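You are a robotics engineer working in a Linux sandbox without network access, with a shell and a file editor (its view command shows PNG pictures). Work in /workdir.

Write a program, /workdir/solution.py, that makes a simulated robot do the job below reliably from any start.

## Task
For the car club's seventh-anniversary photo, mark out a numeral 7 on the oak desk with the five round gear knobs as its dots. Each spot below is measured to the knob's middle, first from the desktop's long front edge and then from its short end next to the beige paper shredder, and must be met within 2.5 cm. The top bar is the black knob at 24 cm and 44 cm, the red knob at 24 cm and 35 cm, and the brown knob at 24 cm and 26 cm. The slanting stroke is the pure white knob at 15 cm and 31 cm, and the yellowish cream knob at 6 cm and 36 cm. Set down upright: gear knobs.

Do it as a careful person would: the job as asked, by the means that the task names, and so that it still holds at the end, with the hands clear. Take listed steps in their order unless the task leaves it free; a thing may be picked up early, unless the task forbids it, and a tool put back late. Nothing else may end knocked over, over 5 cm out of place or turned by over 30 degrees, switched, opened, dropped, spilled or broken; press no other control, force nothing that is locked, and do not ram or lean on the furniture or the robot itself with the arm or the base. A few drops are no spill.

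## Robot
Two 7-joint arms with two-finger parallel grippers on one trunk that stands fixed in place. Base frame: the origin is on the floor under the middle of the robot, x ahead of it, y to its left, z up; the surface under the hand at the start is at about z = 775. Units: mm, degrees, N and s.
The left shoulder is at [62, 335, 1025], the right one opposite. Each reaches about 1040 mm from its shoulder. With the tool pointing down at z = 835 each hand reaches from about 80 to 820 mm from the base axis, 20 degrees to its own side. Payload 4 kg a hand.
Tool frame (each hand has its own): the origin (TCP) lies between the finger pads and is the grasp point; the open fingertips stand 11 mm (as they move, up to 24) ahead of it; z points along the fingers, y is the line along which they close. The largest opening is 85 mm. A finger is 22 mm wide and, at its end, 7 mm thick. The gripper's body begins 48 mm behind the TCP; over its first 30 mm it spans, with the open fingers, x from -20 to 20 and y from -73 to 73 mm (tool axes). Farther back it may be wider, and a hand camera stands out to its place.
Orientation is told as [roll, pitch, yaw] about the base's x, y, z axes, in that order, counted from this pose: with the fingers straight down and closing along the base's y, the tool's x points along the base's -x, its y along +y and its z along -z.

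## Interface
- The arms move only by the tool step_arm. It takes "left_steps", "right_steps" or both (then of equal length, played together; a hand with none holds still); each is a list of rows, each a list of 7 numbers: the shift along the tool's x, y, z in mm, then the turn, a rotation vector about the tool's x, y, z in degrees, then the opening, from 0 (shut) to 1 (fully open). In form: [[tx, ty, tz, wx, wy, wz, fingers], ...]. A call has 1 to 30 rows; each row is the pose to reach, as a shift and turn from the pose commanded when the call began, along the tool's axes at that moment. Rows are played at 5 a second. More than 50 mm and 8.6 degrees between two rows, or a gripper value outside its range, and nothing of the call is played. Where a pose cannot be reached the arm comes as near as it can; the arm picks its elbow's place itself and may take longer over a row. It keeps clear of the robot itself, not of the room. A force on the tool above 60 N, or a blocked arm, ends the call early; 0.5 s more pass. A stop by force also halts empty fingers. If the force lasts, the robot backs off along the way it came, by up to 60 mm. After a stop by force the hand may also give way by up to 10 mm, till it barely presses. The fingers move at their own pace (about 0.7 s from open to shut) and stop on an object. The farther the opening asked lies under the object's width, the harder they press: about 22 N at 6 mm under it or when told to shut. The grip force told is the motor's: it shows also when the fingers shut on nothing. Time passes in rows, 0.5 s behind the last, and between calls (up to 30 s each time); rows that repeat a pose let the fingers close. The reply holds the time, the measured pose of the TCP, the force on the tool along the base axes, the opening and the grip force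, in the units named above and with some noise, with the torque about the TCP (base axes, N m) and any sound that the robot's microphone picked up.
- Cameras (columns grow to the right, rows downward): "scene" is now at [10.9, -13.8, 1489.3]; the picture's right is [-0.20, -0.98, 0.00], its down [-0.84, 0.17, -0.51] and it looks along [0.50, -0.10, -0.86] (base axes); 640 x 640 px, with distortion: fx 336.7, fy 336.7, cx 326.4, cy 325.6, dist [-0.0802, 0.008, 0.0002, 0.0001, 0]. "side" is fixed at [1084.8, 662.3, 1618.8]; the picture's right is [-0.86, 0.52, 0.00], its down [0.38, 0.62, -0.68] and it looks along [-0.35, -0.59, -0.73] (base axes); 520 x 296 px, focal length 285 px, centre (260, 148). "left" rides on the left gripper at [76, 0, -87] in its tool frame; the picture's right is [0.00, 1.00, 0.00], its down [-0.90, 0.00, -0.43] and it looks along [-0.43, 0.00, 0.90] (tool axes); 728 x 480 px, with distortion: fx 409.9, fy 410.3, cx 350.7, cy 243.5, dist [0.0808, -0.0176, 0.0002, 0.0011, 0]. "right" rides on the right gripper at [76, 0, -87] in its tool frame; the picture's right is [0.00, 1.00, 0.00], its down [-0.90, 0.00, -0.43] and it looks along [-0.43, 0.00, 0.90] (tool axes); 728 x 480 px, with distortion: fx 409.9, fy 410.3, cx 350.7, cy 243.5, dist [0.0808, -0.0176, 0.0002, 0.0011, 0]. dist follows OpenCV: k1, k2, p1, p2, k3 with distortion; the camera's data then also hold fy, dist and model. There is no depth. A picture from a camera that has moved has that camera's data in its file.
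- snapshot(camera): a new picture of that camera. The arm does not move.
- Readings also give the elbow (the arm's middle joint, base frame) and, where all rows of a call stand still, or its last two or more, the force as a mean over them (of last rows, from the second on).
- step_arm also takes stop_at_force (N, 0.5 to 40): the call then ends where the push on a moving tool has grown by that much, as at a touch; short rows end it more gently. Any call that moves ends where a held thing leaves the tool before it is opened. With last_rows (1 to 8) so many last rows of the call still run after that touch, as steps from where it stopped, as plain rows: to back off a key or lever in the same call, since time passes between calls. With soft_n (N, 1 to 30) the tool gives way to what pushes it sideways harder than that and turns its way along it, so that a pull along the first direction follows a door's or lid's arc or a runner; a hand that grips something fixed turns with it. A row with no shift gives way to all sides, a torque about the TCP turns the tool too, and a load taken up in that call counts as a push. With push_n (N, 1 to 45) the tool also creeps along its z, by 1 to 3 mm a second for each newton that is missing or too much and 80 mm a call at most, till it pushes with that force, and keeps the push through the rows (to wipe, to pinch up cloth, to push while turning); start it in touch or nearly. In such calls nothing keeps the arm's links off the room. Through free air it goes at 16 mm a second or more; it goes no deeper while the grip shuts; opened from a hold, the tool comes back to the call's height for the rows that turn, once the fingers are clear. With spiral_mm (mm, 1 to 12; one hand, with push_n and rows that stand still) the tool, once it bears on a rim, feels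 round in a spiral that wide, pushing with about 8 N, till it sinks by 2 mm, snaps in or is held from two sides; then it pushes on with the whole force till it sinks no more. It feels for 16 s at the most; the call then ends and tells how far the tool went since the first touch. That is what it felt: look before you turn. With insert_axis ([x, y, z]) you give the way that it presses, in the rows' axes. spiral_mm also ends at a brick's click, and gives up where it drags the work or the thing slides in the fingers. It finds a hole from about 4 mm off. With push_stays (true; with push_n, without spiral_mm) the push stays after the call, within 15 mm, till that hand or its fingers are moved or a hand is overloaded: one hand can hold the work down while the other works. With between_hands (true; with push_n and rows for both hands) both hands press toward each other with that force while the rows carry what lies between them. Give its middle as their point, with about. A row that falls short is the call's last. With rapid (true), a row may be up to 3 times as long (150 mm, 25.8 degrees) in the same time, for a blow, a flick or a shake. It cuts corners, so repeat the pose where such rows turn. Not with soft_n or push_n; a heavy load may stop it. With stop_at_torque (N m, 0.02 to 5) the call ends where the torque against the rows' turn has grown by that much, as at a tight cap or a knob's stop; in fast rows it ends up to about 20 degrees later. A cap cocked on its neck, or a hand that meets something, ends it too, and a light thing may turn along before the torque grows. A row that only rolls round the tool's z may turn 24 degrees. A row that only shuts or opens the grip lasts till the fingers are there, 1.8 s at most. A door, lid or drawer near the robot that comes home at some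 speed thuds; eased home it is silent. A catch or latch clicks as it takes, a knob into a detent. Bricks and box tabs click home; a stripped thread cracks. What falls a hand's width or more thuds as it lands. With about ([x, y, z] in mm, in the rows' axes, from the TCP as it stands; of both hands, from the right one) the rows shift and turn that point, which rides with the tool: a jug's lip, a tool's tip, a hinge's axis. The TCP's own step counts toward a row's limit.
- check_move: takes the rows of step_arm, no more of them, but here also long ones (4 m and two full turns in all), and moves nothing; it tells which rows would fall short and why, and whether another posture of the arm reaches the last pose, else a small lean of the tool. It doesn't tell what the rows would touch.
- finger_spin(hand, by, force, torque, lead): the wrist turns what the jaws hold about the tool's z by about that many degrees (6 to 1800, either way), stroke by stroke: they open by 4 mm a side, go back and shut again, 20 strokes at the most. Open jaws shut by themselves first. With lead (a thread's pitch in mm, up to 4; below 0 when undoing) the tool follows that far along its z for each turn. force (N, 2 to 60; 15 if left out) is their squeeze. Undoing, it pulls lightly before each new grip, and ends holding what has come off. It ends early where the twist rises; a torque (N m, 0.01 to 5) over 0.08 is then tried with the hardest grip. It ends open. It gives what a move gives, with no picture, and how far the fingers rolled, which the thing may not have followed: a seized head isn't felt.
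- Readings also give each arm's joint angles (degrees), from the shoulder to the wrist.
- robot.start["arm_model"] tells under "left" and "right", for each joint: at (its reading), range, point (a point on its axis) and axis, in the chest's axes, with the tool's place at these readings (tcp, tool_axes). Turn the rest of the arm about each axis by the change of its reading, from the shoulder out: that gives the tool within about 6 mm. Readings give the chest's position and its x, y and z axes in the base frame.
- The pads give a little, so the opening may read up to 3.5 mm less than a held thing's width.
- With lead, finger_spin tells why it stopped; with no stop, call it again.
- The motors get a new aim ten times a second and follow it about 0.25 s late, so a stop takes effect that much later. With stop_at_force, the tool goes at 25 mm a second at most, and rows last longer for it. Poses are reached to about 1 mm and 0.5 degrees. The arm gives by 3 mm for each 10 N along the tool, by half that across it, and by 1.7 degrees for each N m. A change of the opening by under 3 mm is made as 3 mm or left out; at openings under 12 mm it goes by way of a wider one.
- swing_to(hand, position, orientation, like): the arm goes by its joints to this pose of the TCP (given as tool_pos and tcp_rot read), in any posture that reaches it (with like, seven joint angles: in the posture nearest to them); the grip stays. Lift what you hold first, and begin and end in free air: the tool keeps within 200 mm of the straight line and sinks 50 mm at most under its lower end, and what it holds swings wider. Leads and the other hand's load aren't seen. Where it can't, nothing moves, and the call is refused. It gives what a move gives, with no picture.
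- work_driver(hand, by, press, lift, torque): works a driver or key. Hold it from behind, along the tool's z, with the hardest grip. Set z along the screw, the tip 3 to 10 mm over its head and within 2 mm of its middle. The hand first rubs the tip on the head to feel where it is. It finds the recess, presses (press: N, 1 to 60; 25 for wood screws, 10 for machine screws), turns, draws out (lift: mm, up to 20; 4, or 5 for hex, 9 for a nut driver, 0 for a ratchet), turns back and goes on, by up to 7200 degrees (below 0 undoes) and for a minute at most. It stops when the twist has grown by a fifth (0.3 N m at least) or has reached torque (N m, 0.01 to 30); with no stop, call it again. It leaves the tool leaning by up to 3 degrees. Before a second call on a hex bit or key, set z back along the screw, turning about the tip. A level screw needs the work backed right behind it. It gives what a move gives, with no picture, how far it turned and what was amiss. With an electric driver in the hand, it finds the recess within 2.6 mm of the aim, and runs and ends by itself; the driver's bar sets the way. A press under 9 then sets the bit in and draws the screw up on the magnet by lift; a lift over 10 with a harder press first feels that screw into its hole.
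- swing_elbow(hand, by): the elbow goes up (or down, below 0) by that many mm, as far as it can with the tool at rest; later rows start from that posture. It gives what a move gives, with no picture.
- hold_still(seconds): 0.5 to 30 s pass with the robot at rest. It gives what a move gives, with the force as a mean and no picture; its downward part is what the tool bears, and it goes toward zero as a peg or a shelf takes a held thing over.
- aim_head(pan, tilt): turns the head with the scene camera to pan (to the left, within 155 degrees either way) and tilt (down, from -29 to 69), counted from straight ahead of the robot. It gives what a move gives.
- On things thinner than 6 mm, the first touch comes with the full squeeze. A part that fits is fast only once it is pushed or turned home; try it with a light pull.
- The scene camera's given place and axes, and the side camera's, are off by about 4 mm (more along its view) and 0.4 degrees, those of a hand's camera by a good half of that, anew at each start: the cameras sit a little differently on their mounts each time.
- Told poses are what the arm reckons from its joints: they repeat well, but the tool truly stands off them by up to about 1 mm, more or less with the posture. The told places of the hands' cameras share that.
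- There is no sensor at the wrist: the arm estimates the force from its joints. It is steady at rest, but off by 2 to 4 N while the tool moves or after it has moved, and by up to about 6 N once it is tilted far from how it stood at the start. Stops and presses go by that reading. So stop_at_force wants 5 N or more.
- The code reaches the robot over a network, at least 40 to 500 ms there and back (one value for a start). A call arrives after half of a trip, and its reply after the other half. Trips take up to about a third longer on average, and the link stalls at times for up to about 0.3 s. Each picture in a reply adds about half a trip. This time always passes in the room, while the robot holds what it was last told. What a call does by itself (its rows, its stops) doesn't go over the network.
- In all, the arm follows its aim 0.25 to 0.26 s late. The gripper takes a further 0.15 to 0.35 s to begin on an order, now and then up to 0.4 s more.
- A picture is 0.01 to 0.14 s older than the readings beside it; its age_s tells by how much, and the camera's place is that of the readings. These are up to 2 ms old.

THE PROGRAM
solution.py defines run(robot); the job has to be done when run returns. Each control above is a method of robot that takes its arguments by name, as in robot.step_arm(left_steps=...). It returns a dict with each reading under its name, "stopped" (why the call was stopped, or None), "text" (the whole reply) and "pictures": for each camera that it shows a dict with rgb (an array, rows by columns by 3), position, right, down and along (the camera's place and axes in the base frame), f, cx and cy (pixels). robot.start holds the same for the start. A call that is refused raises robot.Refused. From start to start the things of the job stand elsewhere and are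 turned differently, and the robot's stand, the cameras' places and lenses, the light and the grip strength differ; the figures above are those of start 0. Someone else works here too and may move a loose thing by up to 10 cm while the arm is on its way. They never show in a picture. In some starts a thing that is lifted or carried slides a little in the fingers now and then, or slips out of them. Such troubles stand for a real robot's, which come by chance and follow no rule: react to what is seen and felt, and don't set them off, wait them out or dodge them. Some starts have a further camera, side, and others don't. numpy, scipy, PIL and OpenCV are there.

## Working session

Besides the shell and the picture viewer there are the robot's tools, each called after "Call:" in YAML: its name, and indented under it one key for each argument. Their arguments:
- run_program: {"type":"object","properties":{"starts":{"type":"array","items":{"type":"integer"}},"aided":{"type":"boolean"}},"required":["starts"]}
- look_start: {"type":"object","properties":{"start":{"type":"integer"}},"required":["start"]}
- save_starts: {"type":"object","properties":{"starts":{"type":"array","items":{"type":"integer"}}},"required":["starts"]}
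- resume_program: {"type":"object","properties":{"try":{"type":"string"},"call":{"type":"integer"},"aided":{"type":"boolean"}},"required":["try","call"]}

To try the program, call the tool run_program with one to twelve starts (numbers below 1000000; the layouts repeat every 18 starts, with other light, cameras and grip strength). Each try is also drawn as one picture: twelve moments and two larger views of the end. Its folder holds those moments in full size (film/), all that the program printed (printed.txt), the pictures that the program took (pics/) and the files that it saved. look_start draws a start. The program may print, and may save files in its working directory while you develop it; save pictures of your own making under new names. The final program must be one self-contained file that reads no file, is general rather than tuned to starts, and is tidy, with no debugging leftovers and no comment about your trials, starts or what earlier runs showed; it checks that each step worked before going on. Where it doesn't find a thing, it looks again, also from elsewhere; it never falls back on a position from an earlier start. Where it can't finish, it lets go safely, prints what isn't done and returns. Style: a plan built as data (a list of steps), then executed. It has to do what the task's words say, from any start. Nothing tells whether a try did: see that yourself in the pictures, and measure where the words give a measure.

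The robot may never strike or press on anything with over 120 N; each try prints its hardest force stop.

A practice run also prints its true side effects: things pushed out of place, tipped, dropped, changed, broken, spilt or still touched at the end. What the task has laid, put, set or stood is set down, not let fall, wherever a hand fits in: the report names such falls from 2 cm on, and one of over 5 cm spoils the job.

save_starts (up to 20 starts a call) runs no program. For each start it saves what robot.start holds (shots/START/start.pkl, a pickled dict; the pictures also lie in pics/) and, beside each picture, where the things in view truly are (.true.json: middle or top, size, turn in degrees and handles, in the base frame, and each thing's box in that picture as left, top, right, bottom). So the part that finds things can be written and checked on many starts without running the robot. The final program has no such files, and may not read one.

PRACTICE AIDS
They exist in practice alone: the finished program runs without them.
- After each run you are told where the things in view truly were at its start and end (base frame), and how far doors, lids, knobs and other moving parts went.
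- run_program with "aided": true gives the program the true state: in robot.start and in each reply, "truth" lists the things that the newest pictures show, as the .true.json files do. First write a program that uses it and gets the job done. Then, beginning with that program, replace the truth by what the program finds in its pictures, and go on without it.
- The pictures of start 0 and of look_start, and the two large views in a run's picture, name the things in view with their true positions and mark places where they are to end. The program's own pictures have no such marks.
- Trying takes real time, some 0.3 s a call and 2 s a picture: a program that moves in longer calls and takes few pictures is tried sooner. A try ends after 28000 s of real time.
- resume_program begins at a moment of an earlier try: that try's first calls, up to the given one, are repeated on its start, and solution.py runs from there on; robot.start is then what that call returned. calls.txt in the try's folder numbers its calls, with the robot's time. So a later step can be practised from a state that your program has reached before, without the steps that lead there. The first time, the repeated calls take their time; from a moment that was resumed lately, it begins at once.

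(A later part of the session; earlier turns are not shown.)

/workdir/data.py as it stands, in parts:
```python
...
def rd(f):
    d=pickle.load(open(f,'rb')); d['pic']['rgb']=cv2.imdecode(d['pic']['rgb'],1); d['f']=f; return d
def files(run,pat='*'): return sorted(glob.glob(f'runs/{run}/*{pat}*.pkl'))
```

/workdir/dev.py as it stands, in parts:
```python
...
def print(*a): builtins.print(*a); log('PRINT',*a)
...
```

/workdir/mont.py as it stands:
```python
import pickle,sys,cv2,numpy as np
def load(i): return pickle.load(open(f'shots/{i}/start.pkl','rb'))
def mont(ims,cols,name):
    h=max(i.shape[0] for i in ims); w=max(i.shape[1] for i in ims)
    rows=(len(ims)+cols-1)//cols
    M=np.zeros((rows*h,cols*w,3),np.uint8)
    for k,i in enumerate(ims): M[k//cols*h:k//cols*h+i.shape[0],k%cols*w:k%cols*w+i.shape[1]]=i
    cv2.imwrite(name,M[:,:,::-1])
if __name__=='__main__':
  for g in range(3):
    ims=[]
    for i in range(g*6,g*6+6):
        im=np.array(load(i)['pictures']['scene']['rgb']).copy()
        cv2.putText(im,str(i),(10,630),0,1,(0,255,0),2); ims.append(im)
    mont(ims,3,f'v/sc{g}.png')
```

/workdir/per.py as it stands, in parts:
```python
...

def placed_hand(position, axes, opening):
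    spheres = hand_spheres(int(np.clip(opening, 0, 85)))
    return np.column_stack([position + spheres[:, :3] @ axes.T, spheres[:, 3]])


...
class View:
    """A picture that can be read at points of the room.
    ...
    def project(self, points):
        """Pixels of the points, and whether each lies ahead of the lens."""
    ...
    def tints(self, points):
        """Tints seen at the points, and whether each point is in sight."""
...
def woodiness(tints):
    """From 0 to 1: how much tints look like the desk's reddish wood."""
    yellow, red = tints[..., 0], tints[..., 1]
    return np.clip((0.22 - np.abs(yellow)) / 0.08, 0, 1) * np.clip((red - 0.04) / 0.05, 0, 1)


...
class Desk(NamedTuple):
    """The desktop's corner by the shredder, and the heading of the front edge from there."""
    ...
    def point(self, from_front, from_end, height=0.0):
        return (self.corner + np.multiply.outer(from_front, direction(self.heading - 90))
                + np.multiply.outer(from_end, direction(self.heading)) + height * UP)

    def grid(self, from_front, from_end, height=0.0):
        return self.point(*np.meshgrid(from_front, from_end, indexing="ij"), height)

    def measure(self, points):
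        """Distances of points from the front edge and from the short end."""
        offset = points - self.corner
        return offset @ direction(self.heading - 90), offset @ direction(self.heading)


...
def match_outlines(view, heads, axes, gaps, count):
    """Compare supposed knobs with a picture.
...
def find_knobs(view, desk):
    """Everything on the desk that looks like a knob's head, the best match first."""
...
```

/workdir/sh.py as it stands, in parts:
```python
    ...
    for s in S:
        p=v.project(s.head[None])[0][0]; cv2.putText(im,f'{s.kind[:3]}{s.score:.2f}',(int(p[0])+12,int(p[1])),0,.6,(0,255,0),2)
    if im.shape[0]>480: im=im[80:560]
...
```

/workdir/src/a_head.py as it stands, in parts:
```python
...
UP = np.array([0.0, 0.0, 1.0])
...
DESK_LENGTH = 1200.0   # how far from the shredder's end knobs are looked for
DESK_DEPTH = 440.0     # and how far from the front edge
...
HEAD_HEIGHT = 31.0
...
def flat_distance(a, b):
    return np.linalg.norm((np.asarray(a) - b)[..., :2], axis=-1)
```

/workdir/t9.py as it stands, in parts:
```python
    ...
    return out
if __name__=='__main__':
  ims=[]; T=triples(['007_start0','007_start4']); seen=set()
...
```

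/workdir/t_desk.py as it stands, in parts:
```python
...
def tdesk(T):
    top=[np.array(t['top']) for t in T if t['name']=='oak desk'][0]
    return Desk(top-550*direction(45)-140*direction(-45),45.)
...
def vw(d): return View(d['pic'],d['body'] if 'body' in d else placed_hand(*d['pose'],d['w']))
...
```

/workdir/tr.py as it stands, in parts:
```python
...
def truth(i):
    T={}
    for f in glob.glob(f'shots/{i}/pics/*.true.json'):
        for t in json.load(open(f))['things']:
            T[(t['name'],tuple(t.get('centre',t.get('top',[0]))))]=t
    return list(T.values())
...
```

View /workdir/runs/016_start305/film.png

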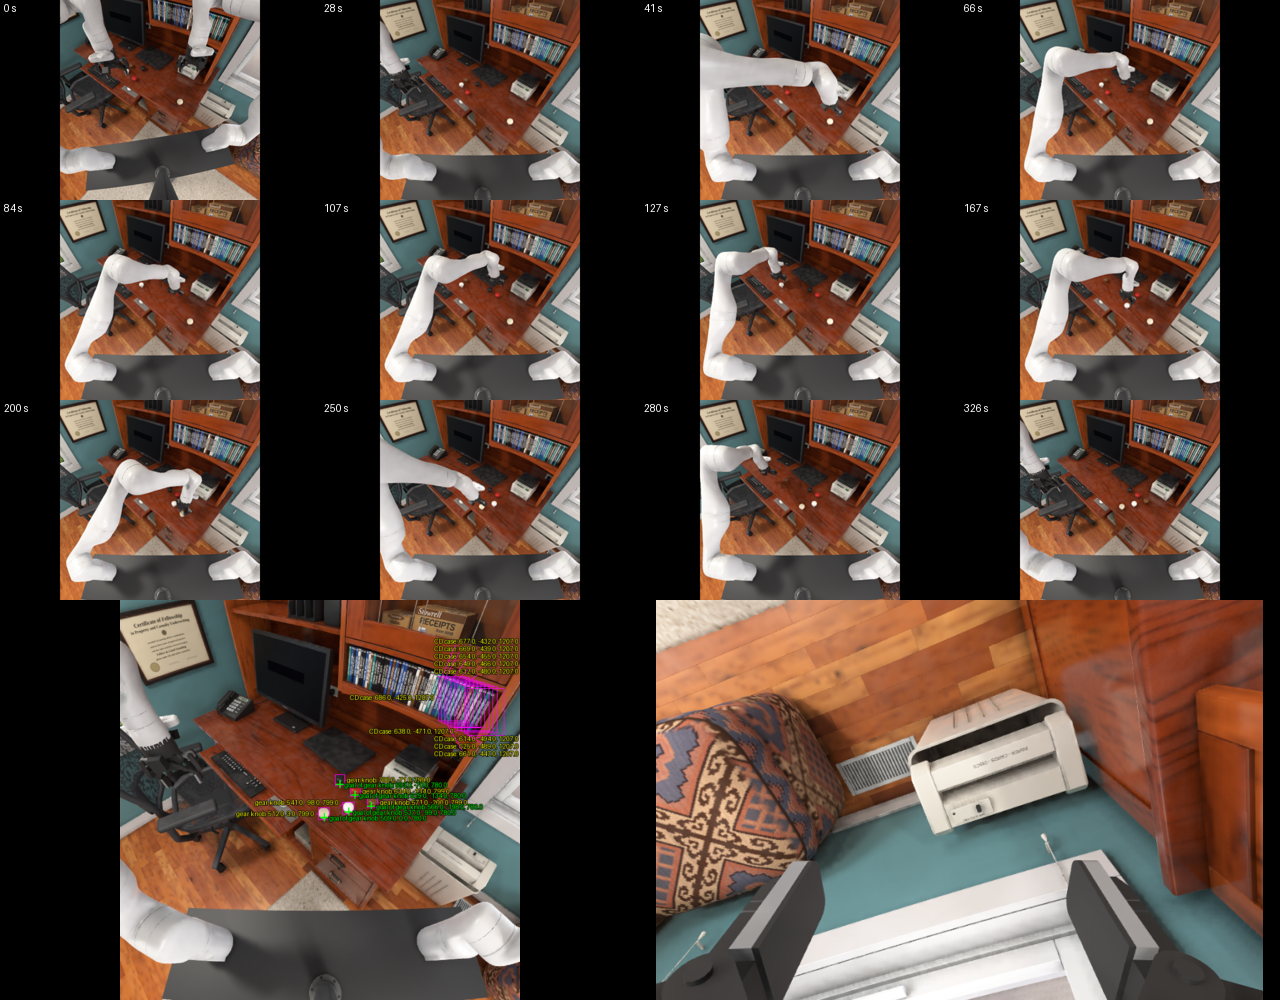

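```bash
cd /workdir && cat runs/016_start305/pics/057_left.json | head -40 | tr -d '\n '; echo; cat > sh2.py <<'EOF'
import sys,json,glob
import numpy as np,cv2
from per import *
from PIL import Image
def desk_of(x,y):
    black=np.array([x-7,y-148.5,775.])
    d=Desk(np.zeros(3),45.)
    return Desk(black-d.point(240,440),45.)
def load(run,n):
    f=glob.glob(f'runs/{run}/pics/{n:03d}_*.png')[0]
    j=json.load(open(f[:-4]+'.json'))
    j['rgb']=np.array(Image.open(f).convert('RGB'))
    if 'left' in f:
        R=np.array([j['right'],j['down'],j['along']]).T@np.array([[0,1,0],[-.9,0,-.43],[-.43,0,.9]])
        body=placed_hand(np.array(j['position'])-R@np.array([76,0,-87]),R,85)
    else: body=np.array([[0,0,0,1.]])
    return j,View(j,body)
if __name__=='__main__':
    run=sys.argv[1]; D=desk_of(float(sys.argv[2]),float(sys.argv[3])); ims=[]
    for n in map(int,sys.argv[4].split(',')):
        j,v=load(run,n); S=[s for s in find_knobs(v,D) if s.score>.15]
        print(n,[(s.kind,round(s.score,2),*map(int,D.measure(s.head))) for s in S[:8]])
        im=j['rgb'].copy()
        for s in S:
            p=v.project(s.head[None])[0][0]; cv2.putText(im,f'{s.kind[:3]}{s.score:.2f}',(int(p[0])+12,int(p[1])),0,.6,(0,255,0),2); cv2.circle(im,(int(p[0]),int(p[1])),2,(0,255,0),-1)
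        im=cv2.resize(im,(728,480)) if im.shape[0]>480 else im
        cv2.putText(im,str(n),(10,30),0,1,(255,255,0),2); ims.append(cv2.resize(im,None,fx=.65,fy=.65))
    while len(ims)%3: ims.append(ims[0]*0)
    Image.fromarray(np.vstack([np.hstack(ims[i:i+3]) for i in range(0,len(ims),3)])).save('v/h.png')
EOF
python sh2.py 016_start305 700 78 54,57,59,62,64,67,69,71,74,76,79,81
```

```text
{"position":[752.0,-133.9,1010.7],"right":[-0.556,-0.8312,-0.0054],"down":[-0.8312,0.5559,0.0114],"along":[-0.0065,0.0108,-0.9999],"f":409.9,"cx":350.7,"cy":243.5,"fy":410.3,"dist":[0.0808,-0.0176,0.0002,0.0011,0],"model":"radial","age_s":0.037}
54 [('red', 0.87, 241, 353), ('black', 0.83, 241, 446), ('brown', 0.42, 322, 426), ('pale', 0.3, 162, 392), ('black', 0.28, 319, 466), ('black', 0.25, 336, 235)]
57 [('black', 0.68, 239, 443), ('black', 0.39, 276, 472), ('black', 0.36, 411, 345), ('black', 0.26, 409, 306), ('black', 0.24, 321, 474), ('black', 0.17, 362, 468)]
59 [('red', 0.89, 240, 352), ('black', 0.81, 240, 443), ('brown', 0.6, 335, 437), ('brown', 0.51, 187, 665), ('black', 0.45, 407, 336), ('pale', 0.42, 373, 257), ('pale', 0.38, 107, 450), ('pale', 0.34, 421, 305)]
62 [('black', 0.54, 237, 443), ('black', 0.49, 274, 471), ('black', 0.31, 413, 345), ('black', 0.29, 354, 286), ('black', 0.25, 320, 474), ('black', 0.24, 407, 304), ('black', 0.18, 363, 469)]
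64 [('red', 0.89, 240, 352), ('black', 0.79, 240, 444), ('brown', 0.61, 334, 436), ('brown', 0.51, 188, 665), ('black', 0.44, 400, 333), ('pale', 0.41, 374, 257), ('pale', 0.38, 107, 450), ('pale', 0.35, 421, 305)]
67 [('red', 0.83, 238, 352), ('black', 0.58, 240, 441), ('black', 0.41, 276, 467), ('pale', 0.37, 207, 424), ('pale', 0.33, 372, 252), ('black', 0.31, 396, 333), ('black', 0.28, 320, 471), ('pale', 0.27, 416, 303)]
69 [('red', 0.89, 239, 353), ('black', 0.81, 240, 443), ('brown', 0.6, 335, 436), ('brown', 0.5, 186, 666), ('black', 0.44, 406, 336), ('pale', 0.43, 429, 304), ('pale', 0.41, 373, 257), ('pale', 0.38, 107, 450)]
71 [('black', 0.71, 240, 443), ('black', 0.37, 421, 357), ('black', 0.37, 341, 473), ('pale', 0.37, 230, 495), ('pale', 0.35, 210, 475), ('black', 0.23, 312, 610), ('black', 0.17, 321, 564)]
74 [('red', 0.89, 240, 352), ('black', 0.82, 239, 443), ('brown', 0.58, 335, 436), ('brown', 0.5, 187, 666), ('black', 0.43, 407, 335), ('pale', 0.43, 430, 303), ('pale', 0.42, 373, 258), ('pale', 0.38, 107, 450)]
76 [('pale', 0.35, 364, 254), ('black', 0.27, 410, 334), ('pale', 0.27, 399, 305), ('black', 0.23, 431, 463), ('black', 0.17, 366, 467)]
79 [('red', 0.9, 240, 352), ('black', 0.81, 240, 443), ('brown', 0.61, 334, 436), ('brown', 0.52, 188, 665), ('black', 0.44, 398, 334), ('pale', 0.42, 374, 257), ('pale', 0.4, 432, 303), ('pale', 0.38, 107, 449)]
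81 [('pale', 0.95, 103, 680), ('brown', 0.91, 178, 699), ('pale', 0.33, 14, 679)]
```

View /workdir/v/h.png

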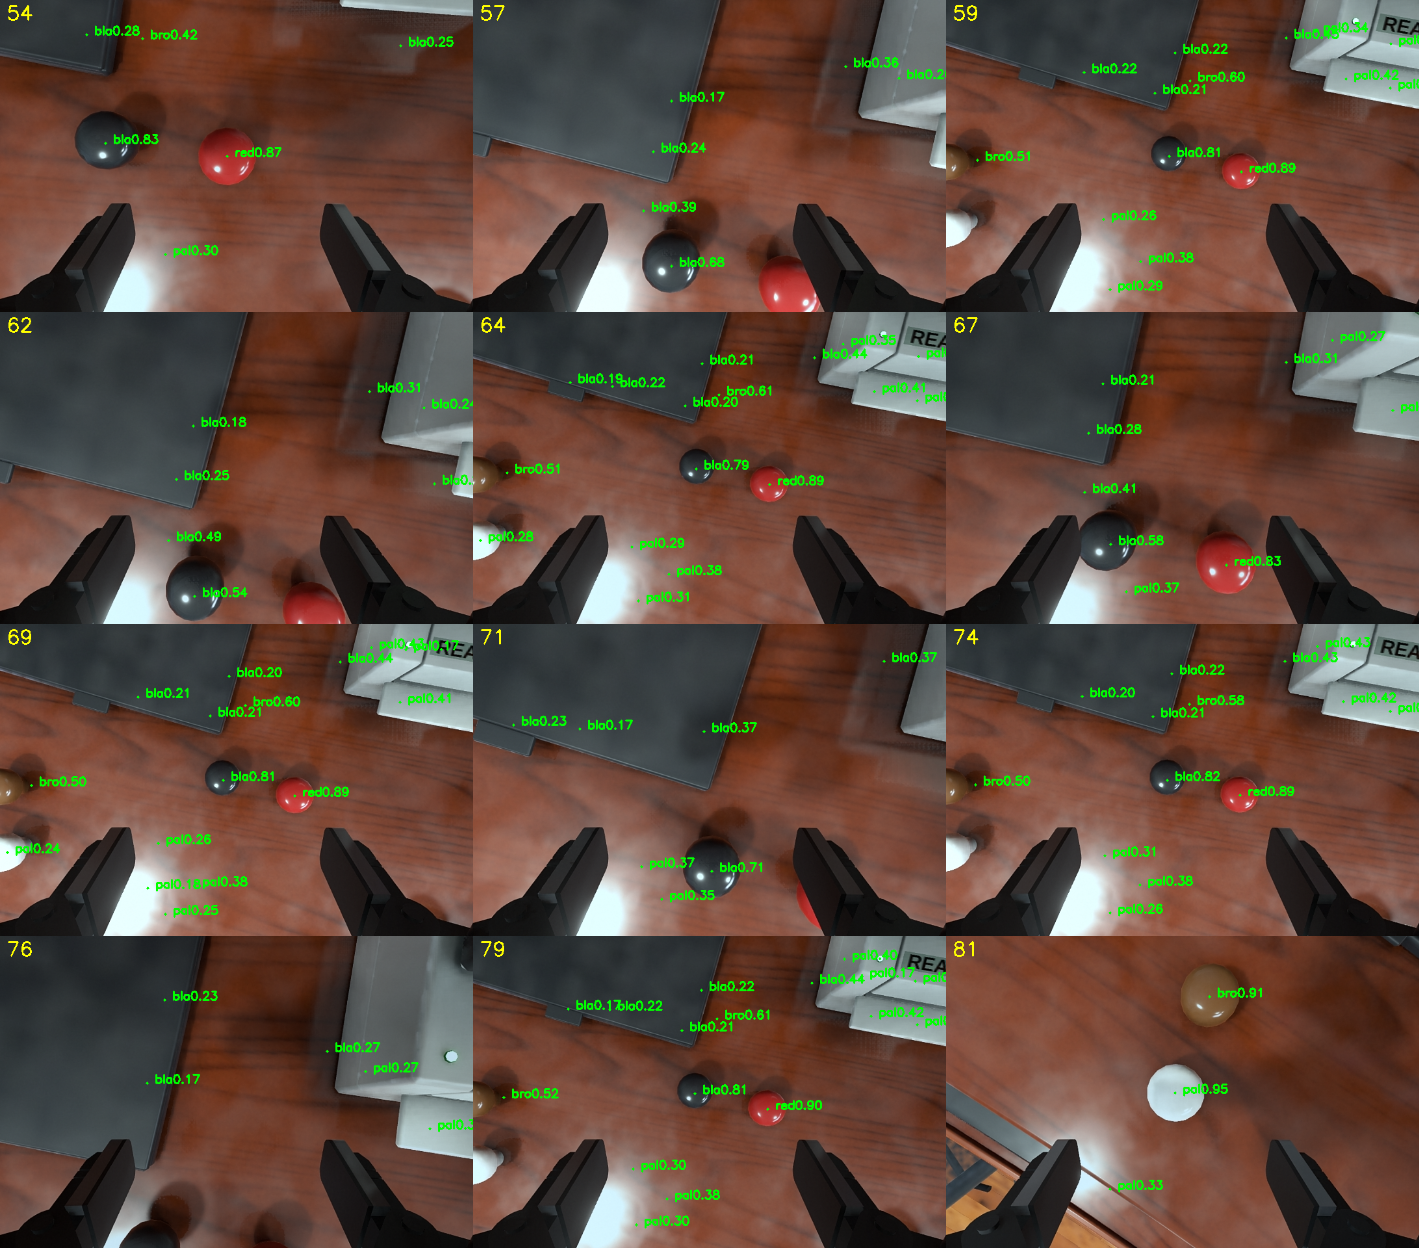

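```bash
cd /workdir && cat t_desk.py | head -40; cat data.py; ls runs; nproc; cat dev.py
```

```text
from data import *; from per import *; import time,sys; from tr import truth
SH={'left':np.array([62,335,1025.]),'right':np.array([62,-335,1025.])}
def tdesk(T):
    top=[np.array(t['top']) for t in T if t['name']=='oak desk'][0]
    return Desk(top-550*direction(45)-140*direction(-45),45.)
def body(s): return np.vstack([arm_spheres(s,h,SH[h]) for h in SH])
def vw(d): return View(d['pic'],d['body'] if 'body' in d else placed_hand(*d['pose'],d['w']))
if __name__=='__main__':
  ims=[]
  for i in range(18):
    s=load(i); D=tdesk(truth(i)); t=time.time(); v=View(s['pictures']['scene'],body(s)); d,sc=rough_desk(v)
    print(i,np.round(D.measure(d.corner)),d.heading,round(sc,2),round(time.time()-t,1),end=' | ')
    if i<1: ims.append((s['pictures']['scene']['rgb']*(v.layers[...,3:]*.5+.5)+(1-v.layers[...,3:])*[0,100,0]).astype('uint8')[:480])
  print()
  for i in (1,3,4,5,12,15):
    r=f'004_start{i}'; a=rd(files(r,'survey')[0]); D=tdesk(a['truth']); d,sc=rough_desk(vw(a)); t=time.time()
    e,se=exact_desk([vw(rd(f)) for f in files(r,'desk')],d)
    print(i,np.round(D.measure(d.corner)),d.heading,round(sc,2),'fine',np.round(D.measure(e.corner),1),round(e.heading,1),round(se,2),round(time.time()-t,1),np.round(D.measure(e.point(240,440)),1))
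  for f in (files(r,'desk')[0],files(r,'held')[1],files(r,'after')[1]):
    a=rd(f); v=vw(a); ims.append((a['pic']['rgb']*(v.layers[...,3:]*.5+.5)+(1-v.layers[...,3:])*[0,100,0]).astype('uint8'))
  mont([cv2.resize(i,None,fx=.55,fy=.55) for i in ims],4,'v/h.png')
import pickle,glob,cv2,numpy as np
from mont import mont,load
def rd(f):
    d=pickle.load(open(f,'rb')); d['pic']['rgb']=cv2.imdecode(d['pic']['rgb'],1); d['f']=f; return d
def files(run,pat='*'): return sorted(glob.glob(f'runs/{run}/*{pat}*.pkl'))
002_start0
003_start1
003_start12
003_start15
003_start2
003_start3
003_start4
003_start5
003_start6
004_start1
004_start12
004_start15
004_start3
004_start4
004_start5
006_start12
006_start5
007_start0
007_start4
008_start12
008_start7
009_start12
010_start12
010_start4
011_start12
011_start5
011_start7
012_start5
013_start5
014_start5
015_start200
015_start201
015_start202
015_start203
015_start204
015_start205
015_start206
015_start207
016_start300
016_start301
016_start302
016_start303
016_start304
016_start305
016_start306
016_start307
016_start308
016_start309
016_start310
016_start311
2


# ======== development wrapper
import pickle, builtins
def log(*a):
    with open('log.txt','a') as f: builtins.print(*a,file=f)
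def print(*a): builtins.print(*a); log('PRINT',*a)
_N=[0]
_view=Body.view
def view(self,camera):
    v=_view(self,camera); r=self.reading; p=dict(r['pictures'][camera]); p['rgb']=cv2.imencode('.png',np.asarray(p['rgb']))[1]
    body=np.vstack([arm_spheres(r,h,s) for h,s in self.shoulders.items()])
    pickle.dump(dict(pic=p,truth=r.get('truth'),pose=tool_frame(r,'left'),body=body),open(f'{_N[0]:03d}_{camera}.pkl','wb')); log('  pic',_N[0],camera); _N[0]+=1
    return v
Body.view=view
_do=Body.do
def do(self,c,**k):
    s=_do(self,c,**k); r=self.reading
    if c!='snapshot':
        extra=[x[:150] for x in r['text'].split('\n') if not x.startswith(('t:','left_','right_','chest','head','left joints','right joints'))]
        log('   mv t',r['t'],r['left_tool_pos'],'F',r['left_wrist_force'],'w',r['left_gripper_width'],r['left_grasp_force'],'J',[round(j) for j in r['left_joint angles']],extra or '')
    return s
Body.do=do
def tk(job,p):
    K=[t for t in job.body.reading.get('truth') or [] if t['name']=='gear knob']
    if not K: return ''
    t=min(K,key=lambda t:flat_distance(t['centre'],p)); return ('err',np.round(p-t['centre'],1).tolist(),'tilt',t['tilt'])
_ins=Job.inspect
def ins(self,c):
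    k=_ins(self,c); log('INSPECT',c,np.round(self.desk.measure(k.head)),'tilt',round(k.tilt),'foot',round(wrap(bearing(-k.axis)-self.arm.outward(k.head))),*tk(self,k.head-7*k.axis)); return k
Job.inspect=ins
_tr=Job.transfer
def tr(self,pl,m):
    log('TRANSFER',np.round(self.desk.measure(m.grip.position)),m.grip.angles.round(),'->',np.round(self.desk.measure(m.put.position)),m.put.angles.round(),'w',round(m.width),'z',m.grip.position[2].round(),m.put.position[2].round()); _tr(self,pl,m)
Job.transfer=tr
_dr=Job.drift
def dr(self,k):
    d=_dr(self,k); log(' drift',d,*tk(self,k.head+d-7*k.axis)); return d
Job.drift=dr
_sd=Job.set_down
def sd(self,level):
    _sd(self,level); log(' setdown',round(self.arm.pose.position[2]-level,1),self.body.reading["left_grasp_force"])
Job.set_down=sd
_fd=Job.find_desk
def fd(self):
    _fd(self); log('DESK',self.desk.corner.round(1),round(self.desk.heading,1))
Job.find_desk=fd
```

```bash
cd /workdir && cat > coll.py <<'EOF'
import sys,pickle,glob,os
from t_desk import *
import sh2
DESKS={300:(771,78),301:(665,113),302:(735,113),303:(665,43),304:(665,43),305:(700,78),306:(700,7),307:(735,113),308:(665,113),309:(665,43),310:(735,43),311:(665,43)}
def items(which):
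    if which=='u':
        for s,xy in DESKS.items():
            r=f'016_start{s}'; D=sh2.desk_of(*xy)
            for f in sorted(glob.glob(f'runs/{r}/pics/*_left.png'))[1:]:
                n=int(os.path.basename(f)[:3]); j,v=sh2.load(r,n)
                yield r,n,j['rgb'],v,D,None
    else:
        for r in sorted(os.listdir('runs')):
            if not '008'<=r[:3]<='015': continue
            F=files(r); a=rd(F[0])
            if not a.get('truth'): continue
            try: D=tdesk(a['truth'])
            except IndexError: continue
            for f in F:
                if 'left' in os.path.basename(f):
                    d=rd(f); yield r,int(os.path.basename(f)[:3]),d['pic']['rgb'],vw(d),D,[t for t in d['truth'] or [] if t['name']=='gear knob']
if __name__=='__main__':
    out=[]
    for r,n,rgb,v,D,K in items(sys.argv[1]):
        places=D.grid(np.arange(8,DESK_DEPTH,8),np.arange(8,DESK_LENGTH,8),HEAD_HEIGHT); t,seen=v.tints(places); w=seen&(woodiness(t)>.5)
        if not w.any(): continue
        wood=np.median(t[w],0)
        for s in find_knobs(v,D):
            if s.score<.4: continue
            own=match_outlines(v,s.head[None],UP,(2,),48)[1][0]
            p=v.project(s.head[None])[0][0]; R=45*v.focal[0]/np.linalg.norm(s.head-v.position)
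            crop=cv2.resize(cv2.getRectSubPix(cv2.copyMakeBorder(rgb,1,1,1,1,cv2.BORDER_CONSTANT),(int(2*R),int(2*R)),tuple(map(float,p+1))),(80,80))
            k=min(K,key=lambda t:flat_distance(t['centre'],s.head)) if K else None
            out.append(dict(r=r,n=n,kind=s.kind,score=s.score,own=own,wood=wood,crop=crop,pos=np.array(D.measure(s.head)),err=None if K is None else (999 if k is None else float(flat_distance(k['centre'],s.head))),tilt=k and k['tilt'],dist=np.linalg.norm(s.head-v.position)))
    pickle.dump(out,open(f'sight_{sys.argv[1]}.pkl','wb'))
EOF
(time python coll.py u) 2>&1 | tail -4 & (time python coll.py a) 2>&1 | tail -4; wait
```

```text
real	0m35.864s
user	0m34.798s
sys	0m0.795s

real	0m55.953s
user	0m53.392s
sys	0m2.050s
```

```bash
cd /workdir && python - <<'EOF'
import pickle,numpy as np,cv2
from PIL import Image
S=pickle.load(open('sight_u.pkl','rb'))+pickle.load(open('sight_a.pkl','rb'))
rows=[]
for kind in ('brown','black','red'):
    A=sorted([s for s in S if s['kind']==kind and .47<s['score']<.72],key=lambda s:-s['score'])
    print(kind,len(A),'of',sum(s['kind']==kind and s['score']>.47 for s in S))
    ims=[]
    for s in A[:90]:
        c=s['crop'].copy(); cv2.putText(c,f"{s['score']:.2f}",(1,11),0,.4,(0,255,0),1); cv2.putText(c,f"{s['r'][9:]} {int(s['pos'][0])}",(1,77),0,.38,(255,255,0),1); ims.append(c)
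    while len(ims)%18: ims.append(np.zeros((80,80,3),'uint8'))
    rows+=[np.hstack(ims[i:i+18]) for i in range(0,len(ims),18)]
Image.fromarray(np.vstack(rows)).save('v/h.png')
import collections
for r in sorted({s['r'] for s in S}):
    T=[s for s in S if s['r']==r and s['kind']=='brown' and s['score']>.75]
    Fs=[s for s in S if s['r']==r and s['kind']=='brown' and s['score']<.63]
    f=lambda L:(np.round(np.percentile([s['own'][0]-s['wood'][0] for s in L],[0,50,100]),2),np.round(np.percentile([s['own'][0]/s['own'][1] for s in L],[0,50,100]),2)) if L else ''
    if T: print(r,len(T),*f(T),'wood',np.median([s['wood'] for s in T],0).round(2)[:2],'|',len(Fs),*f(Fs))
EOF
```

```text
Traceback (most recent call last):
  File "<stdin>", line 3, in <module>
FileNotFoundError: [Errno 2] No such file or directory: 'sight_a.pkl'
```

View /workdir/v/h.png

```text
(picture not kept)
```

```bash
cd /workdir && python coll.py a 2>&1 | tail -8; ls *.pkl
```

```text
Traceback (most recent call last):
  File "/workdir/coll.py", line 24, in <module>
    for r,n,rgb,v,D,K in items(sys.argv[1]):
                         ~~~~~^^^^^^^^^^^^^
  File "/workdir/coll.py", line 15, in items
    F=files(r); a=rd(F[0])
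                     ~^^^
IndexError: list index out of range
R7.pkl
sight_u.pkl
```

```bash
cd /workdir && sed -i 's/F=files(r); a=rd(F\[0\])/F=files(r); a=rd(F[0]) if F else {}/' coll.py && python coll.py a 2>&1 | tail -8; cat > an.py <<'EOF'
import pickle,numpy as np,cv2
from PIL import Image
S=pickle.load(open('sight_u.pkl','rb'))+pickle.load(open('sight_a.pkl','rb'))
rows=[]
for kind in ('brown','black','red'):
    A=sorted([s for s in S if s['kind']==kind and .48<s['score']<.72],key=lambda s:-s['score'])
    print(kind,len(A),'of',sum(s['kind']==kind and s['score']>.48 for s in S))
    ims=[]
    for s in A[::max(1,-(-len(A)//108))]:
        c=s['crop'].copy(); cv2.putText(c,f"{s['score']:.2f}",(1,11),0,.4,(0,255,0),1); cv2.putText(c,f"{s['r'][9:]} {int(s['pos'][0])}",(1,77),0,.38,(255,255,0),1); ims.append(c)
    while len(ims)%18: ims.append(np.zeros((80,80,3),'uint8'))
    rows+=[np.hstack(ims[i:i+18]) for i in range(0,len(ims),18)]
Image.fromarray(np.vstack(rows)).save('v/h.png')
for r in sorted({s['r'] for s in S}):
    T=[s for s in S if s['r']==r and s['kind']=='brown' and s['score']>.75]
    Fs=[s for s in S if s['r']==r and s['kind']=='brown' and s['score']<.63 and (s['err'] is None or s['err']>20)]
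    f=lambda L:(np.round(np.percentile([s['own'][0]-s['wood'][0] for s in L],[0,50,100]),2),np.round(np.percentile([s['own'][0]/s['own'][1] for s in L],[0,50,100]),2)) if L else ''
    if T: print(r,len(T),*f(T),'wood',np.median([s['wood'] for s in T],0).round(2)[:2],'|',len(Fs),*f(Fs))
EOF
python an.py
```

```text
brown 151 of 413
black 112 of 389
red 165 of 574
008_start12 4 [0.14 0.15 0.16] [1.33 1.41 1.53] wood [0.02 0.21] | 0
008_start7 20 [0.15 0.17 0.19] [1.04 1.17 1.23] wood [0.01 0.23] | 0
010_start12 7 [0.15 0.18 0.2 ] [1.36 1.43 1.69] wood [0.01 0.2 ] | 0
010_start4 16 [0.15 0.16 0.17] [1.13 1.18 1.21] wood [0.02 0.24] | 0
011_start12 5 [0.14 0.16 0.18] [1.33 1.39 1.5 ] wood [0.01 0.2 ] | 1 [0.14 0.14 0.14] [0.8 0.8 0.8]
011_start5 25 [0.14 0.16 0.19] [0.99 1.05 1.13] wood [-0.01  0.22] | 0
011_start7 17 [0.14 0.17 0.18] [1.05 1.12 1.18] wood [0.01 0.23] | 0
015_start200 8 [0.14 0.16 0.17] [0.98 1.04 1.08] wood [0.   0.23] | 0
015_start201 3 [0.15 0.15 0.16] [1.16 1.25 1.25] wood [0.05 0.25] | 1 [0.02 0.02 0.02] [0.51 0.51 0.51]
015_start202 9 [0.13 0.15 0.16] [0.91 0.97 1.01] wood [0.   0.25] | 0
015_start203 8 [0.16 0.16 0.17] [0.92 0.96 1.02] wood [-0.    0.25] | 0
015_start204 7 [0.15 0.16 0.18] [1.03 1.11 1.14] wood [0.   0.23] | 0
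015_start205 6 [0.15 0.16 0.17] [1.07 1.13 1.18] wood [0.01 0.23] | 0
015_start206 8 [0.13 0.16 0.18] [1.12 1.19 1.3 ] wood [-0.    0.21] | 0
015_start207 6 [0.15 0.16 0.17] [0.96 1.01 1.04] wood [0.01 0.24] | 0
016_start300 7 [0.14 0.17 0.18] [1.33 1.38 1.41] wood [0.07 0.25] | 4 [0.01 0.01 0.01] [0.62 0.67 0.82]
016_start301 6 [0.16 0.16 0.17] [1.08 1.14 1.15] wood [0.02 0.24] | 0
016_start302 6 [0.15 0.16 0.18] [1.21 1.23 1.28] wood [0.02 0.21] | 0
016_start303 6 [0.16 0.16 0.17] [1.16 1.23 1.26] wood [-0.    0.21] | 1 [0.15 0.15 0.15] [1.17 1.17 1.17]
016_start304 7 [0.13 0.16 0.16] [0.95 1.09 1.11] wood [0.01 0.23] | 2 [0.17 0.17 0.18] [1.11 1.11 1.12]
016_start305 11 [0.16 0.17 0.2 ] [1.77 1.88 2.05] wood [0.02 0.18] | 17 [0.11 0.13 0.25] [0.51 0.54 1.07]
016_start306 5 [0.15 0.16 0.17] [0.98 0.99 1.05] wood [-0.    0.23] | 0
016_start307 6 [0.15 0.16 0.18] [1.02 1.07 1.1 ] wood [0.01 0.25] | 0
016_start308 10 [0.15 0.16 0.18] [1.07 1.1  1.17] wood [0.01 0.22] | 2 [0.14 0.15 0.15] [1.06 1.08 1.11]
016_start309 6 [0.15 0.16 0.19] [1.06 1.1  1.16] wood [0.   0.23] | 0
016_start310 8 [0.14 0.16 0.18] [0.9  0.97 1.06] wood [-0.01  0.23] | 0
016_start311 9 [0.15 0.16 0.18] [0.94 1.03 1.09] wood [0.   0.24] | 0
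```

View /workdir/v/h.png

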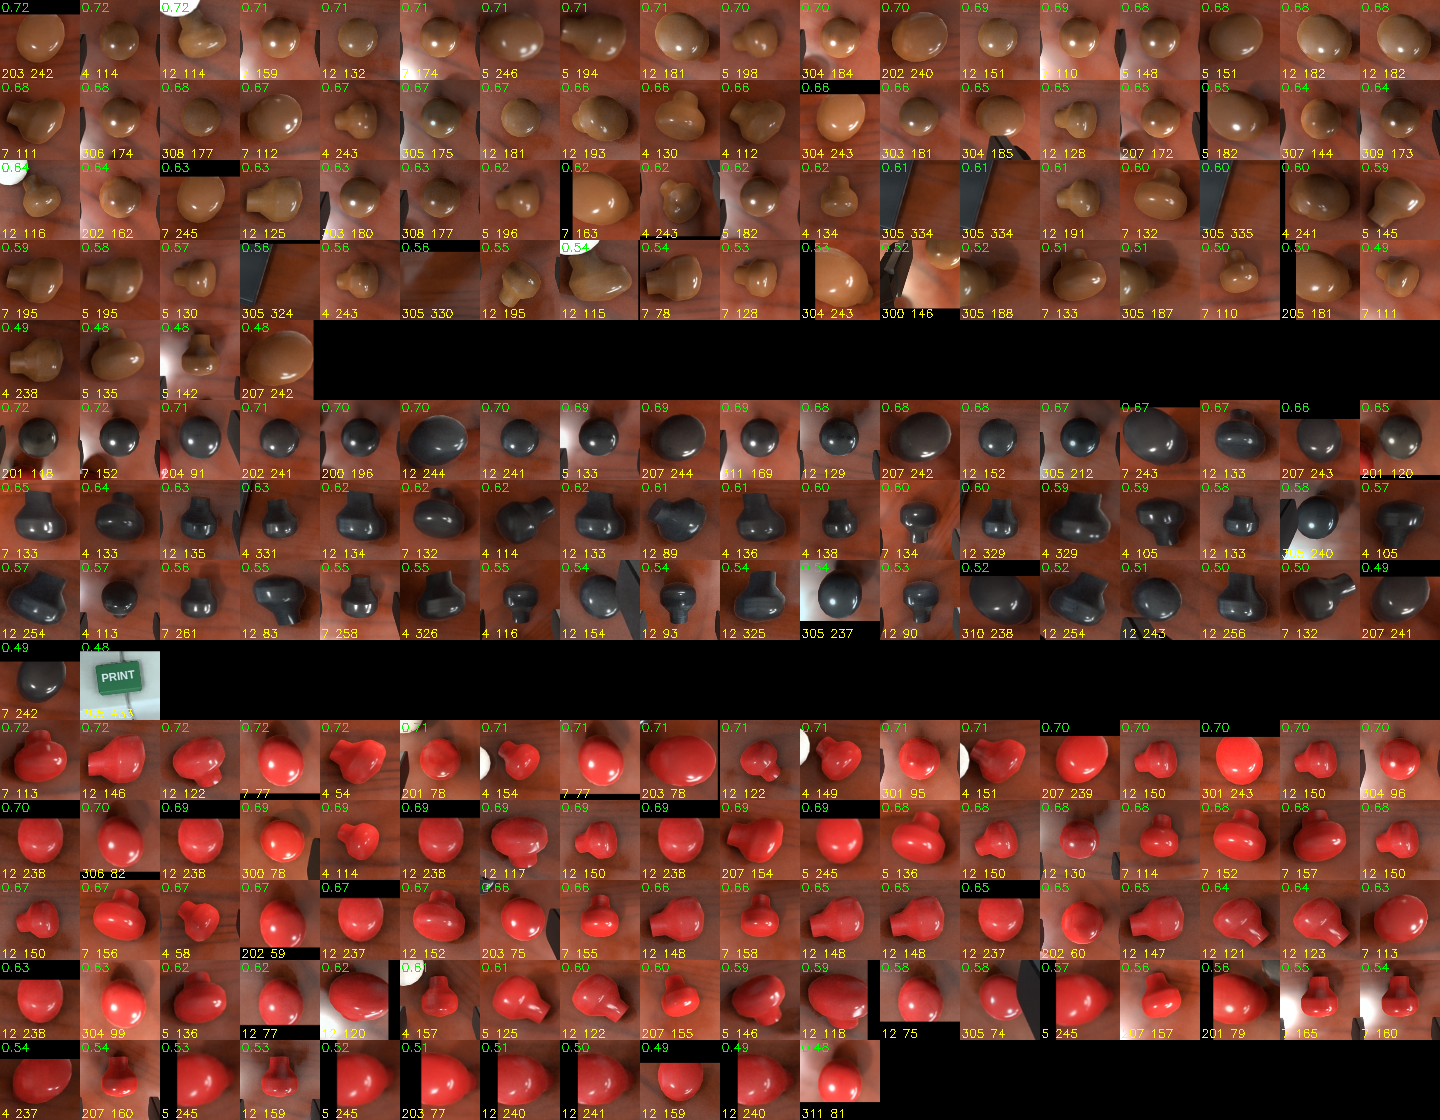

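```bash
cd /workdir && cat tr.py mont.py | head -30; ls shots | tr '\n' ' '; cat > coll2.py <<'EOF'
import pickle,glob,os,json
from t_desk import *
import sh2
from coll import DESKS
def items():
    for s,xy in DESKS.items():
        r=f'016_start{s}'; D=sh2.desk_of(*xy)
        for f in sorted(glob.glob(f'runs/{r}/pics/*_scene.png'))[1:]:
            n=int(os.path.basename(f)[:3]); j,v=sh2.load(r,n); yield r,'scene',v,D
    for r in sorted(os.listdir('runs')):
        if r[:3]=='015':
            F=files(r,'scene'); D=tdesk(rd(F[0])['truth'])
            for f in F: yield r,'scene',vw(rd(f)),D
    for i in sorted(map(int,os.listdir('shots'))):
        s=load(i); D=tdesk(truth(i))
        for cam in ('scene','left','right'): yield str(i),cam,View(s['pictures'][cam],body(s)),D
out=[]
for r,cam,v,D in items():
    places=D.grid(np.arange(8,DESK_DEPTH,8),np.arange(8,DESK_LENGTH,8),HEAD_HEIGHT); t,seen=v.tints(places); w=seen&(woodiness(t)>.5)
    if not w.any(): continue
    wood=np.median(t[w],0)
    for s in find_knobs(v,D):
        if s.score>.45: out.append(dict(r=r,cam=cam,kind=s.kind,score=s.score,own=match_outlines(v,s.head[None],UP,(2,),48)[1][0],wood=wood,pos=np.array(D.measure(s.head))))
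pickle.dump(out,open('sight_s.pkl','wb'))
EOF
python coll2.py; python - <<'EOF'
import pickle,numpy as np
np.set_printoptions(suppress=True,linewidth=200)
H=pickle.load(open('sight_u.pkl','rb'))+pickle.load(open('sight_a.pkl','rb')); C=pickle.load(open('sight_s.pkl','rb'))
P=lambda L:np.round(np.percentile(L,[0,2,50,98,100]),3)
for name,S in (('hand',[s for s in H if s['score']>.63 or (s['err'] is not None and s['err']<15)]),('scene',[s for s in C if s['cam']=='scene' and s['score']>.72]),('hand0',[s for s in C if s['cam']!='scene' and s['score']>.72])):
    B=[s for s in S if s['kind']=='brown']
    print(name,len(B),'ratio',P([s['own'][0]/s['own'][1] for s in B]),'dy',P([s['own'][0]-s['wood'][0] for s in B]),'dr',P([s['own'][1]-s['wood'][1] for s in B]),'red',P([s['own'][1] for s in B]),'db',P([s['own'][2]-s['wood'][2] for s in B]))
    for k in ('black','pale'):
        B=[s for s in S if s['kind']==k]
        print('  ',k,len(B),'red',P([s['own'][1] for s in B]),'dy',P([s['own'][0]-s['wood'][0] for s in B]),'dr',P([s['own'][1]-s['wood'][1] for s in B]),'db',P([s['own'][2]-s['wood'][2] for s in B]))
    B=[s for s in S if s['kind']=='red']
    print('   red',len(B),'red',P([s['own'][1] for s in B]),'ratio',P([s['own'][0]/s['own'][1] for s in B]),'dy',P([s['own'][0]-s['wood'][0] for s in B]),'dr',P([s['own'][1]-s['wood'][1] for s in B]))
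for s in H:
    if s['score']>.46 and s['err'] is None and (s['pos'][0]>270 or (s['r'][-3:] in('300','305') and s['kind']=='brown' and s['score']<.6)): print(s['r'],s['n'],s['kind'],round(s['score'],2),s['pos'].round(),s['own'][:2].round(2),(s['own']-s['wood']).round(2))
EOF
```

```text
import json,glob,pickle,numpy as np
def truth(i):
    T={}
    for f in glob.glob(f'shots/{i}/pics/*.true.json'):
        for t in json.load(open(f))['things']:
            T[(t['name'],tuple(t.get('centre',t.get('top',[0]))))]=t
    return list(T.values())
if __name__=='__main__':
  for i in range(18):
    s=pickle.load(open(f'shots/{i}/start.pkl','rb'))
    print(i,s['left_tool_pos'],s['left_tcp_rot'],s['right_tool_pos'],s['right_tcp_rot'],s['head pan, tilt'],s['chest position'],list(s['pictures']))
    for t in truth(i):
        if t['name']!='CD case': print('   ',t['name'],t.get('centre',t.get('top')),t.get('size'),t.get('yaw'),t.get('tilt'))
import pickle,sys,cv2,numpy as np
def load(i): return pickle.load(open(f'shots/{i}/start.pkl','rb'))
def mont(ims,cols,name):
    h=max(i.shape[0] for i in ims); w=max(i.shape[1] for i in ims)
    rows=(len(ims)+cols-1)//cols
    M=np.zeros((rows*h,cols*w,3),np.uint8)
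    for k,i in enumerate(ims): M[k//cols*h:k//cols*h+i.shape[0],k%cols*w:k%cols*w+i.shape[1]]=i
    cv2.imwrite(name,M[:,:,::-1])
if __name__=='__main__':
  for g in range(3):
    ims=[]
    for i in range(g*6,g*6+6):
        im=np.array(load(i)['pictures']['scene']['rgb']).copy()
        cv2.putText(im,str(i),(10,630),0,1,(0,255,0),2); ims.append(im)
    mont(ims,3,f'v/sc{g}.png')
0 1 10 100 101 102 103 104 105 106 107 108 109 11 110 111 112 113 114 115 116 117 118 119 12 13 14 15 16 17 2 3 4 5 6 7 8 9 hand 411 ratio [0.54  0.935 1.115 1.835 2.045] dy [0.129 0.138 0.161 0.202 0.216] dr [-0.121 -0.099 -0.077 -0.039  0.102] red [0.095 0.107 0.154 0.175 0.282] db [-0.137 -0.074  0.032  0.064  0.079]
   black 402 red [-0.034 -0.029  0.012  0.041  0.094] dy [-0.103 -0.065 -0.018  0.03   0.145] dr [-0.265 -0.239 -0.211 -0.168 -0.09 ] db [-0.251 -0.178 -0.094 -0.04  -0.011]
   pale 922 red [-0.044 -0.039  0.     0.025  0.036] dy [-0.066 -0.03   0.01   0.124  0.133] dr [-0.285 -0.265 -0.22  -0.162 -0.135] db [0.136 0.189 0.242 0.28  0.309]
   red 580 red [0.358 0.389 0.44  0.489 0.519] ratio [-0.809 -0.791 -0.74  -0.603 -0.585] dy [-0.407 -0.368 -0.332 -0.299 -0.288] dr [0.152 0.173 0.221 0.262 0.299]
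scene 85 ratio [0.654 0.728 1.031 1.352 1.417] dy [0.087 0.1   0.132 0.151 0.156] dr [-0.131 -0.13  -0.116 -0.109 -0.109] red [0.129 0.133 0.159 0.185 0.187] db [0.04  0.047 0.06  0.079 0.087]
   black 99 red [-0.003  0.001  0.022  0.047  0.072] dy [-0.107 -0.096 -0.053 -0.013 -0.004] dr [-0.265 -0.264 -0.254 -0.241 -0.239] db [-0.121 -0.096 -0.076 -0.056 -0.047]
   pale 182 red [-0.016 -0.009  0.008  0.032  0.066] dy [-0.051 -0.04   0.051  0.102  0.123] dr [-0.308 -0.301 -0.266 -0.246 -0.245] db [0.202 0.267 0.308 0.345 0.357]
   red 98 red [0.409 0.421 0.449 0.48  0.482] ratio [-0.841 -0.797 -0.727 -0.625 -0.605] dy [-0.384 -0.384 -0.361 -0.328 -0.317] dr [0.127 0.139 0.176 0.192 0.195]
hand0 13 ratio [0.796 0.834 1.196 1.524 1.566] dy [0.151 0.151 0.165 0.191 0.193] dr [-0.123 -0.122 -0.117 -0.111 -0.11 ] red [0.131 0.134 0.163 0.193 0.195] db [0.033 0.034 0.049 0.06  0.06 ]
   black 21 red [-0.005  0.001  0.021  0.063  0.076] dy [-0.111 -0.106 -0.045  0.009  0.024] dr [-0.271 -0.269 -0.261 -0.25  -0.25 ] db [-0.122 -0.117 -0.094 -0.08  -0.08 ]
   pale 51 red [-0.014 -0.012  0.     0.016  0.055] dy [-0.05  -0.049 -0.02   0.054  0.102] dr [-0.305 -0.304 -0.277 -0.231 -0.228] db [0.194 0.208 0.249 0.292 0.296]
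   red 53 red [0.362 0.371 0.461 0.503 0.521] ratio [-0.863 -0.802 -0.717 -0.649 -0.643] dy [-0.387 -0.386 -0.356 -0.318 -0.29 ] dr [0.083 0.104 0.187 0.255 0.257]
016_start300 16 brown 0.47 [101. 628.] [0.08 0.12] [ 0.01 -0.14  0.06]
016_start300 110 brown 0.52 [147. 665.] [0.08 0.12] [ 0.01 -0.14  0.12]
016_start305 38 brown 0.56 [325. 437.] [0.16 0.29] [ 0.14  0.11 -0.06]
016_start305 59 brown 0.6 [335. 437.] [0.15 0.28] [ 0.13  0.11 -0.06]
016_start305 59 brown 0.51 [187. 665.] [0.13 0.24] [ 0.11  0.07 -0.1 ]
016_start305 62 black 0.49 [274. 471.] [-0.    0.05] [-0.02 -0.13  0.08]
016_start305 64 brown 0.61 [335. 436.] [0.15 0.28] [ 0.13  0.11 -0.06]
016_start305 64 brown 0.51 [188. 665.] [0.13 0.24] [ 0.11  0.06 -0.1 ]
016_start305 69 brown 0.6 [335. 436.] [0.15 0.28] [ 0.13  0.11 -0.06]
016_start305 69 brown 0.5 [187. 666.] [0.13 0.24] [ 0.12  0.06 -0.1 ]
016_start305 74 brown 0.58 [336. 436.] [0.15 0.28] [ 0.13  0.11 -0.06]
016_start305 74 brown 0.5 [187. 667.] [0.13 0.24] [ 0.11  0.06 -0.11]
016_start305 79 brown 0.61 [335. 436.] [0.15 0.29] [ 0.13  0.11 -0.06]
016_start305 79 brown 0.52 [188. 666.] [0.13 0.24] [ 0.11  0.06 -0.11]
016_start305 164 brown 0.73 [337. 164.] [0.15 0.28] [ 0.13  0.1  -0.14]
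016_start305 164 brown 0.54 [329. 430.] [0.15 0.29] [ 0.13  0.1  -0.06]
016_start305 166 black 0.48 [433. 189.] [ 0.56 -0.23] [ 0.55 -0.4   0.02]
016_start305 198 brown 0.56 [331. 166.] [0.15 0.28] [ 0.13  0.1  -0.1 ]
016_start305 200 brown 0.74 [339. 163.] [0.15 0.28] [ 0.13  0.1  -0.14]
016_start305 200 brown 0.55 [329. 430.] [0.15 0.29] [ 0.13  0.11 -0.07]
```

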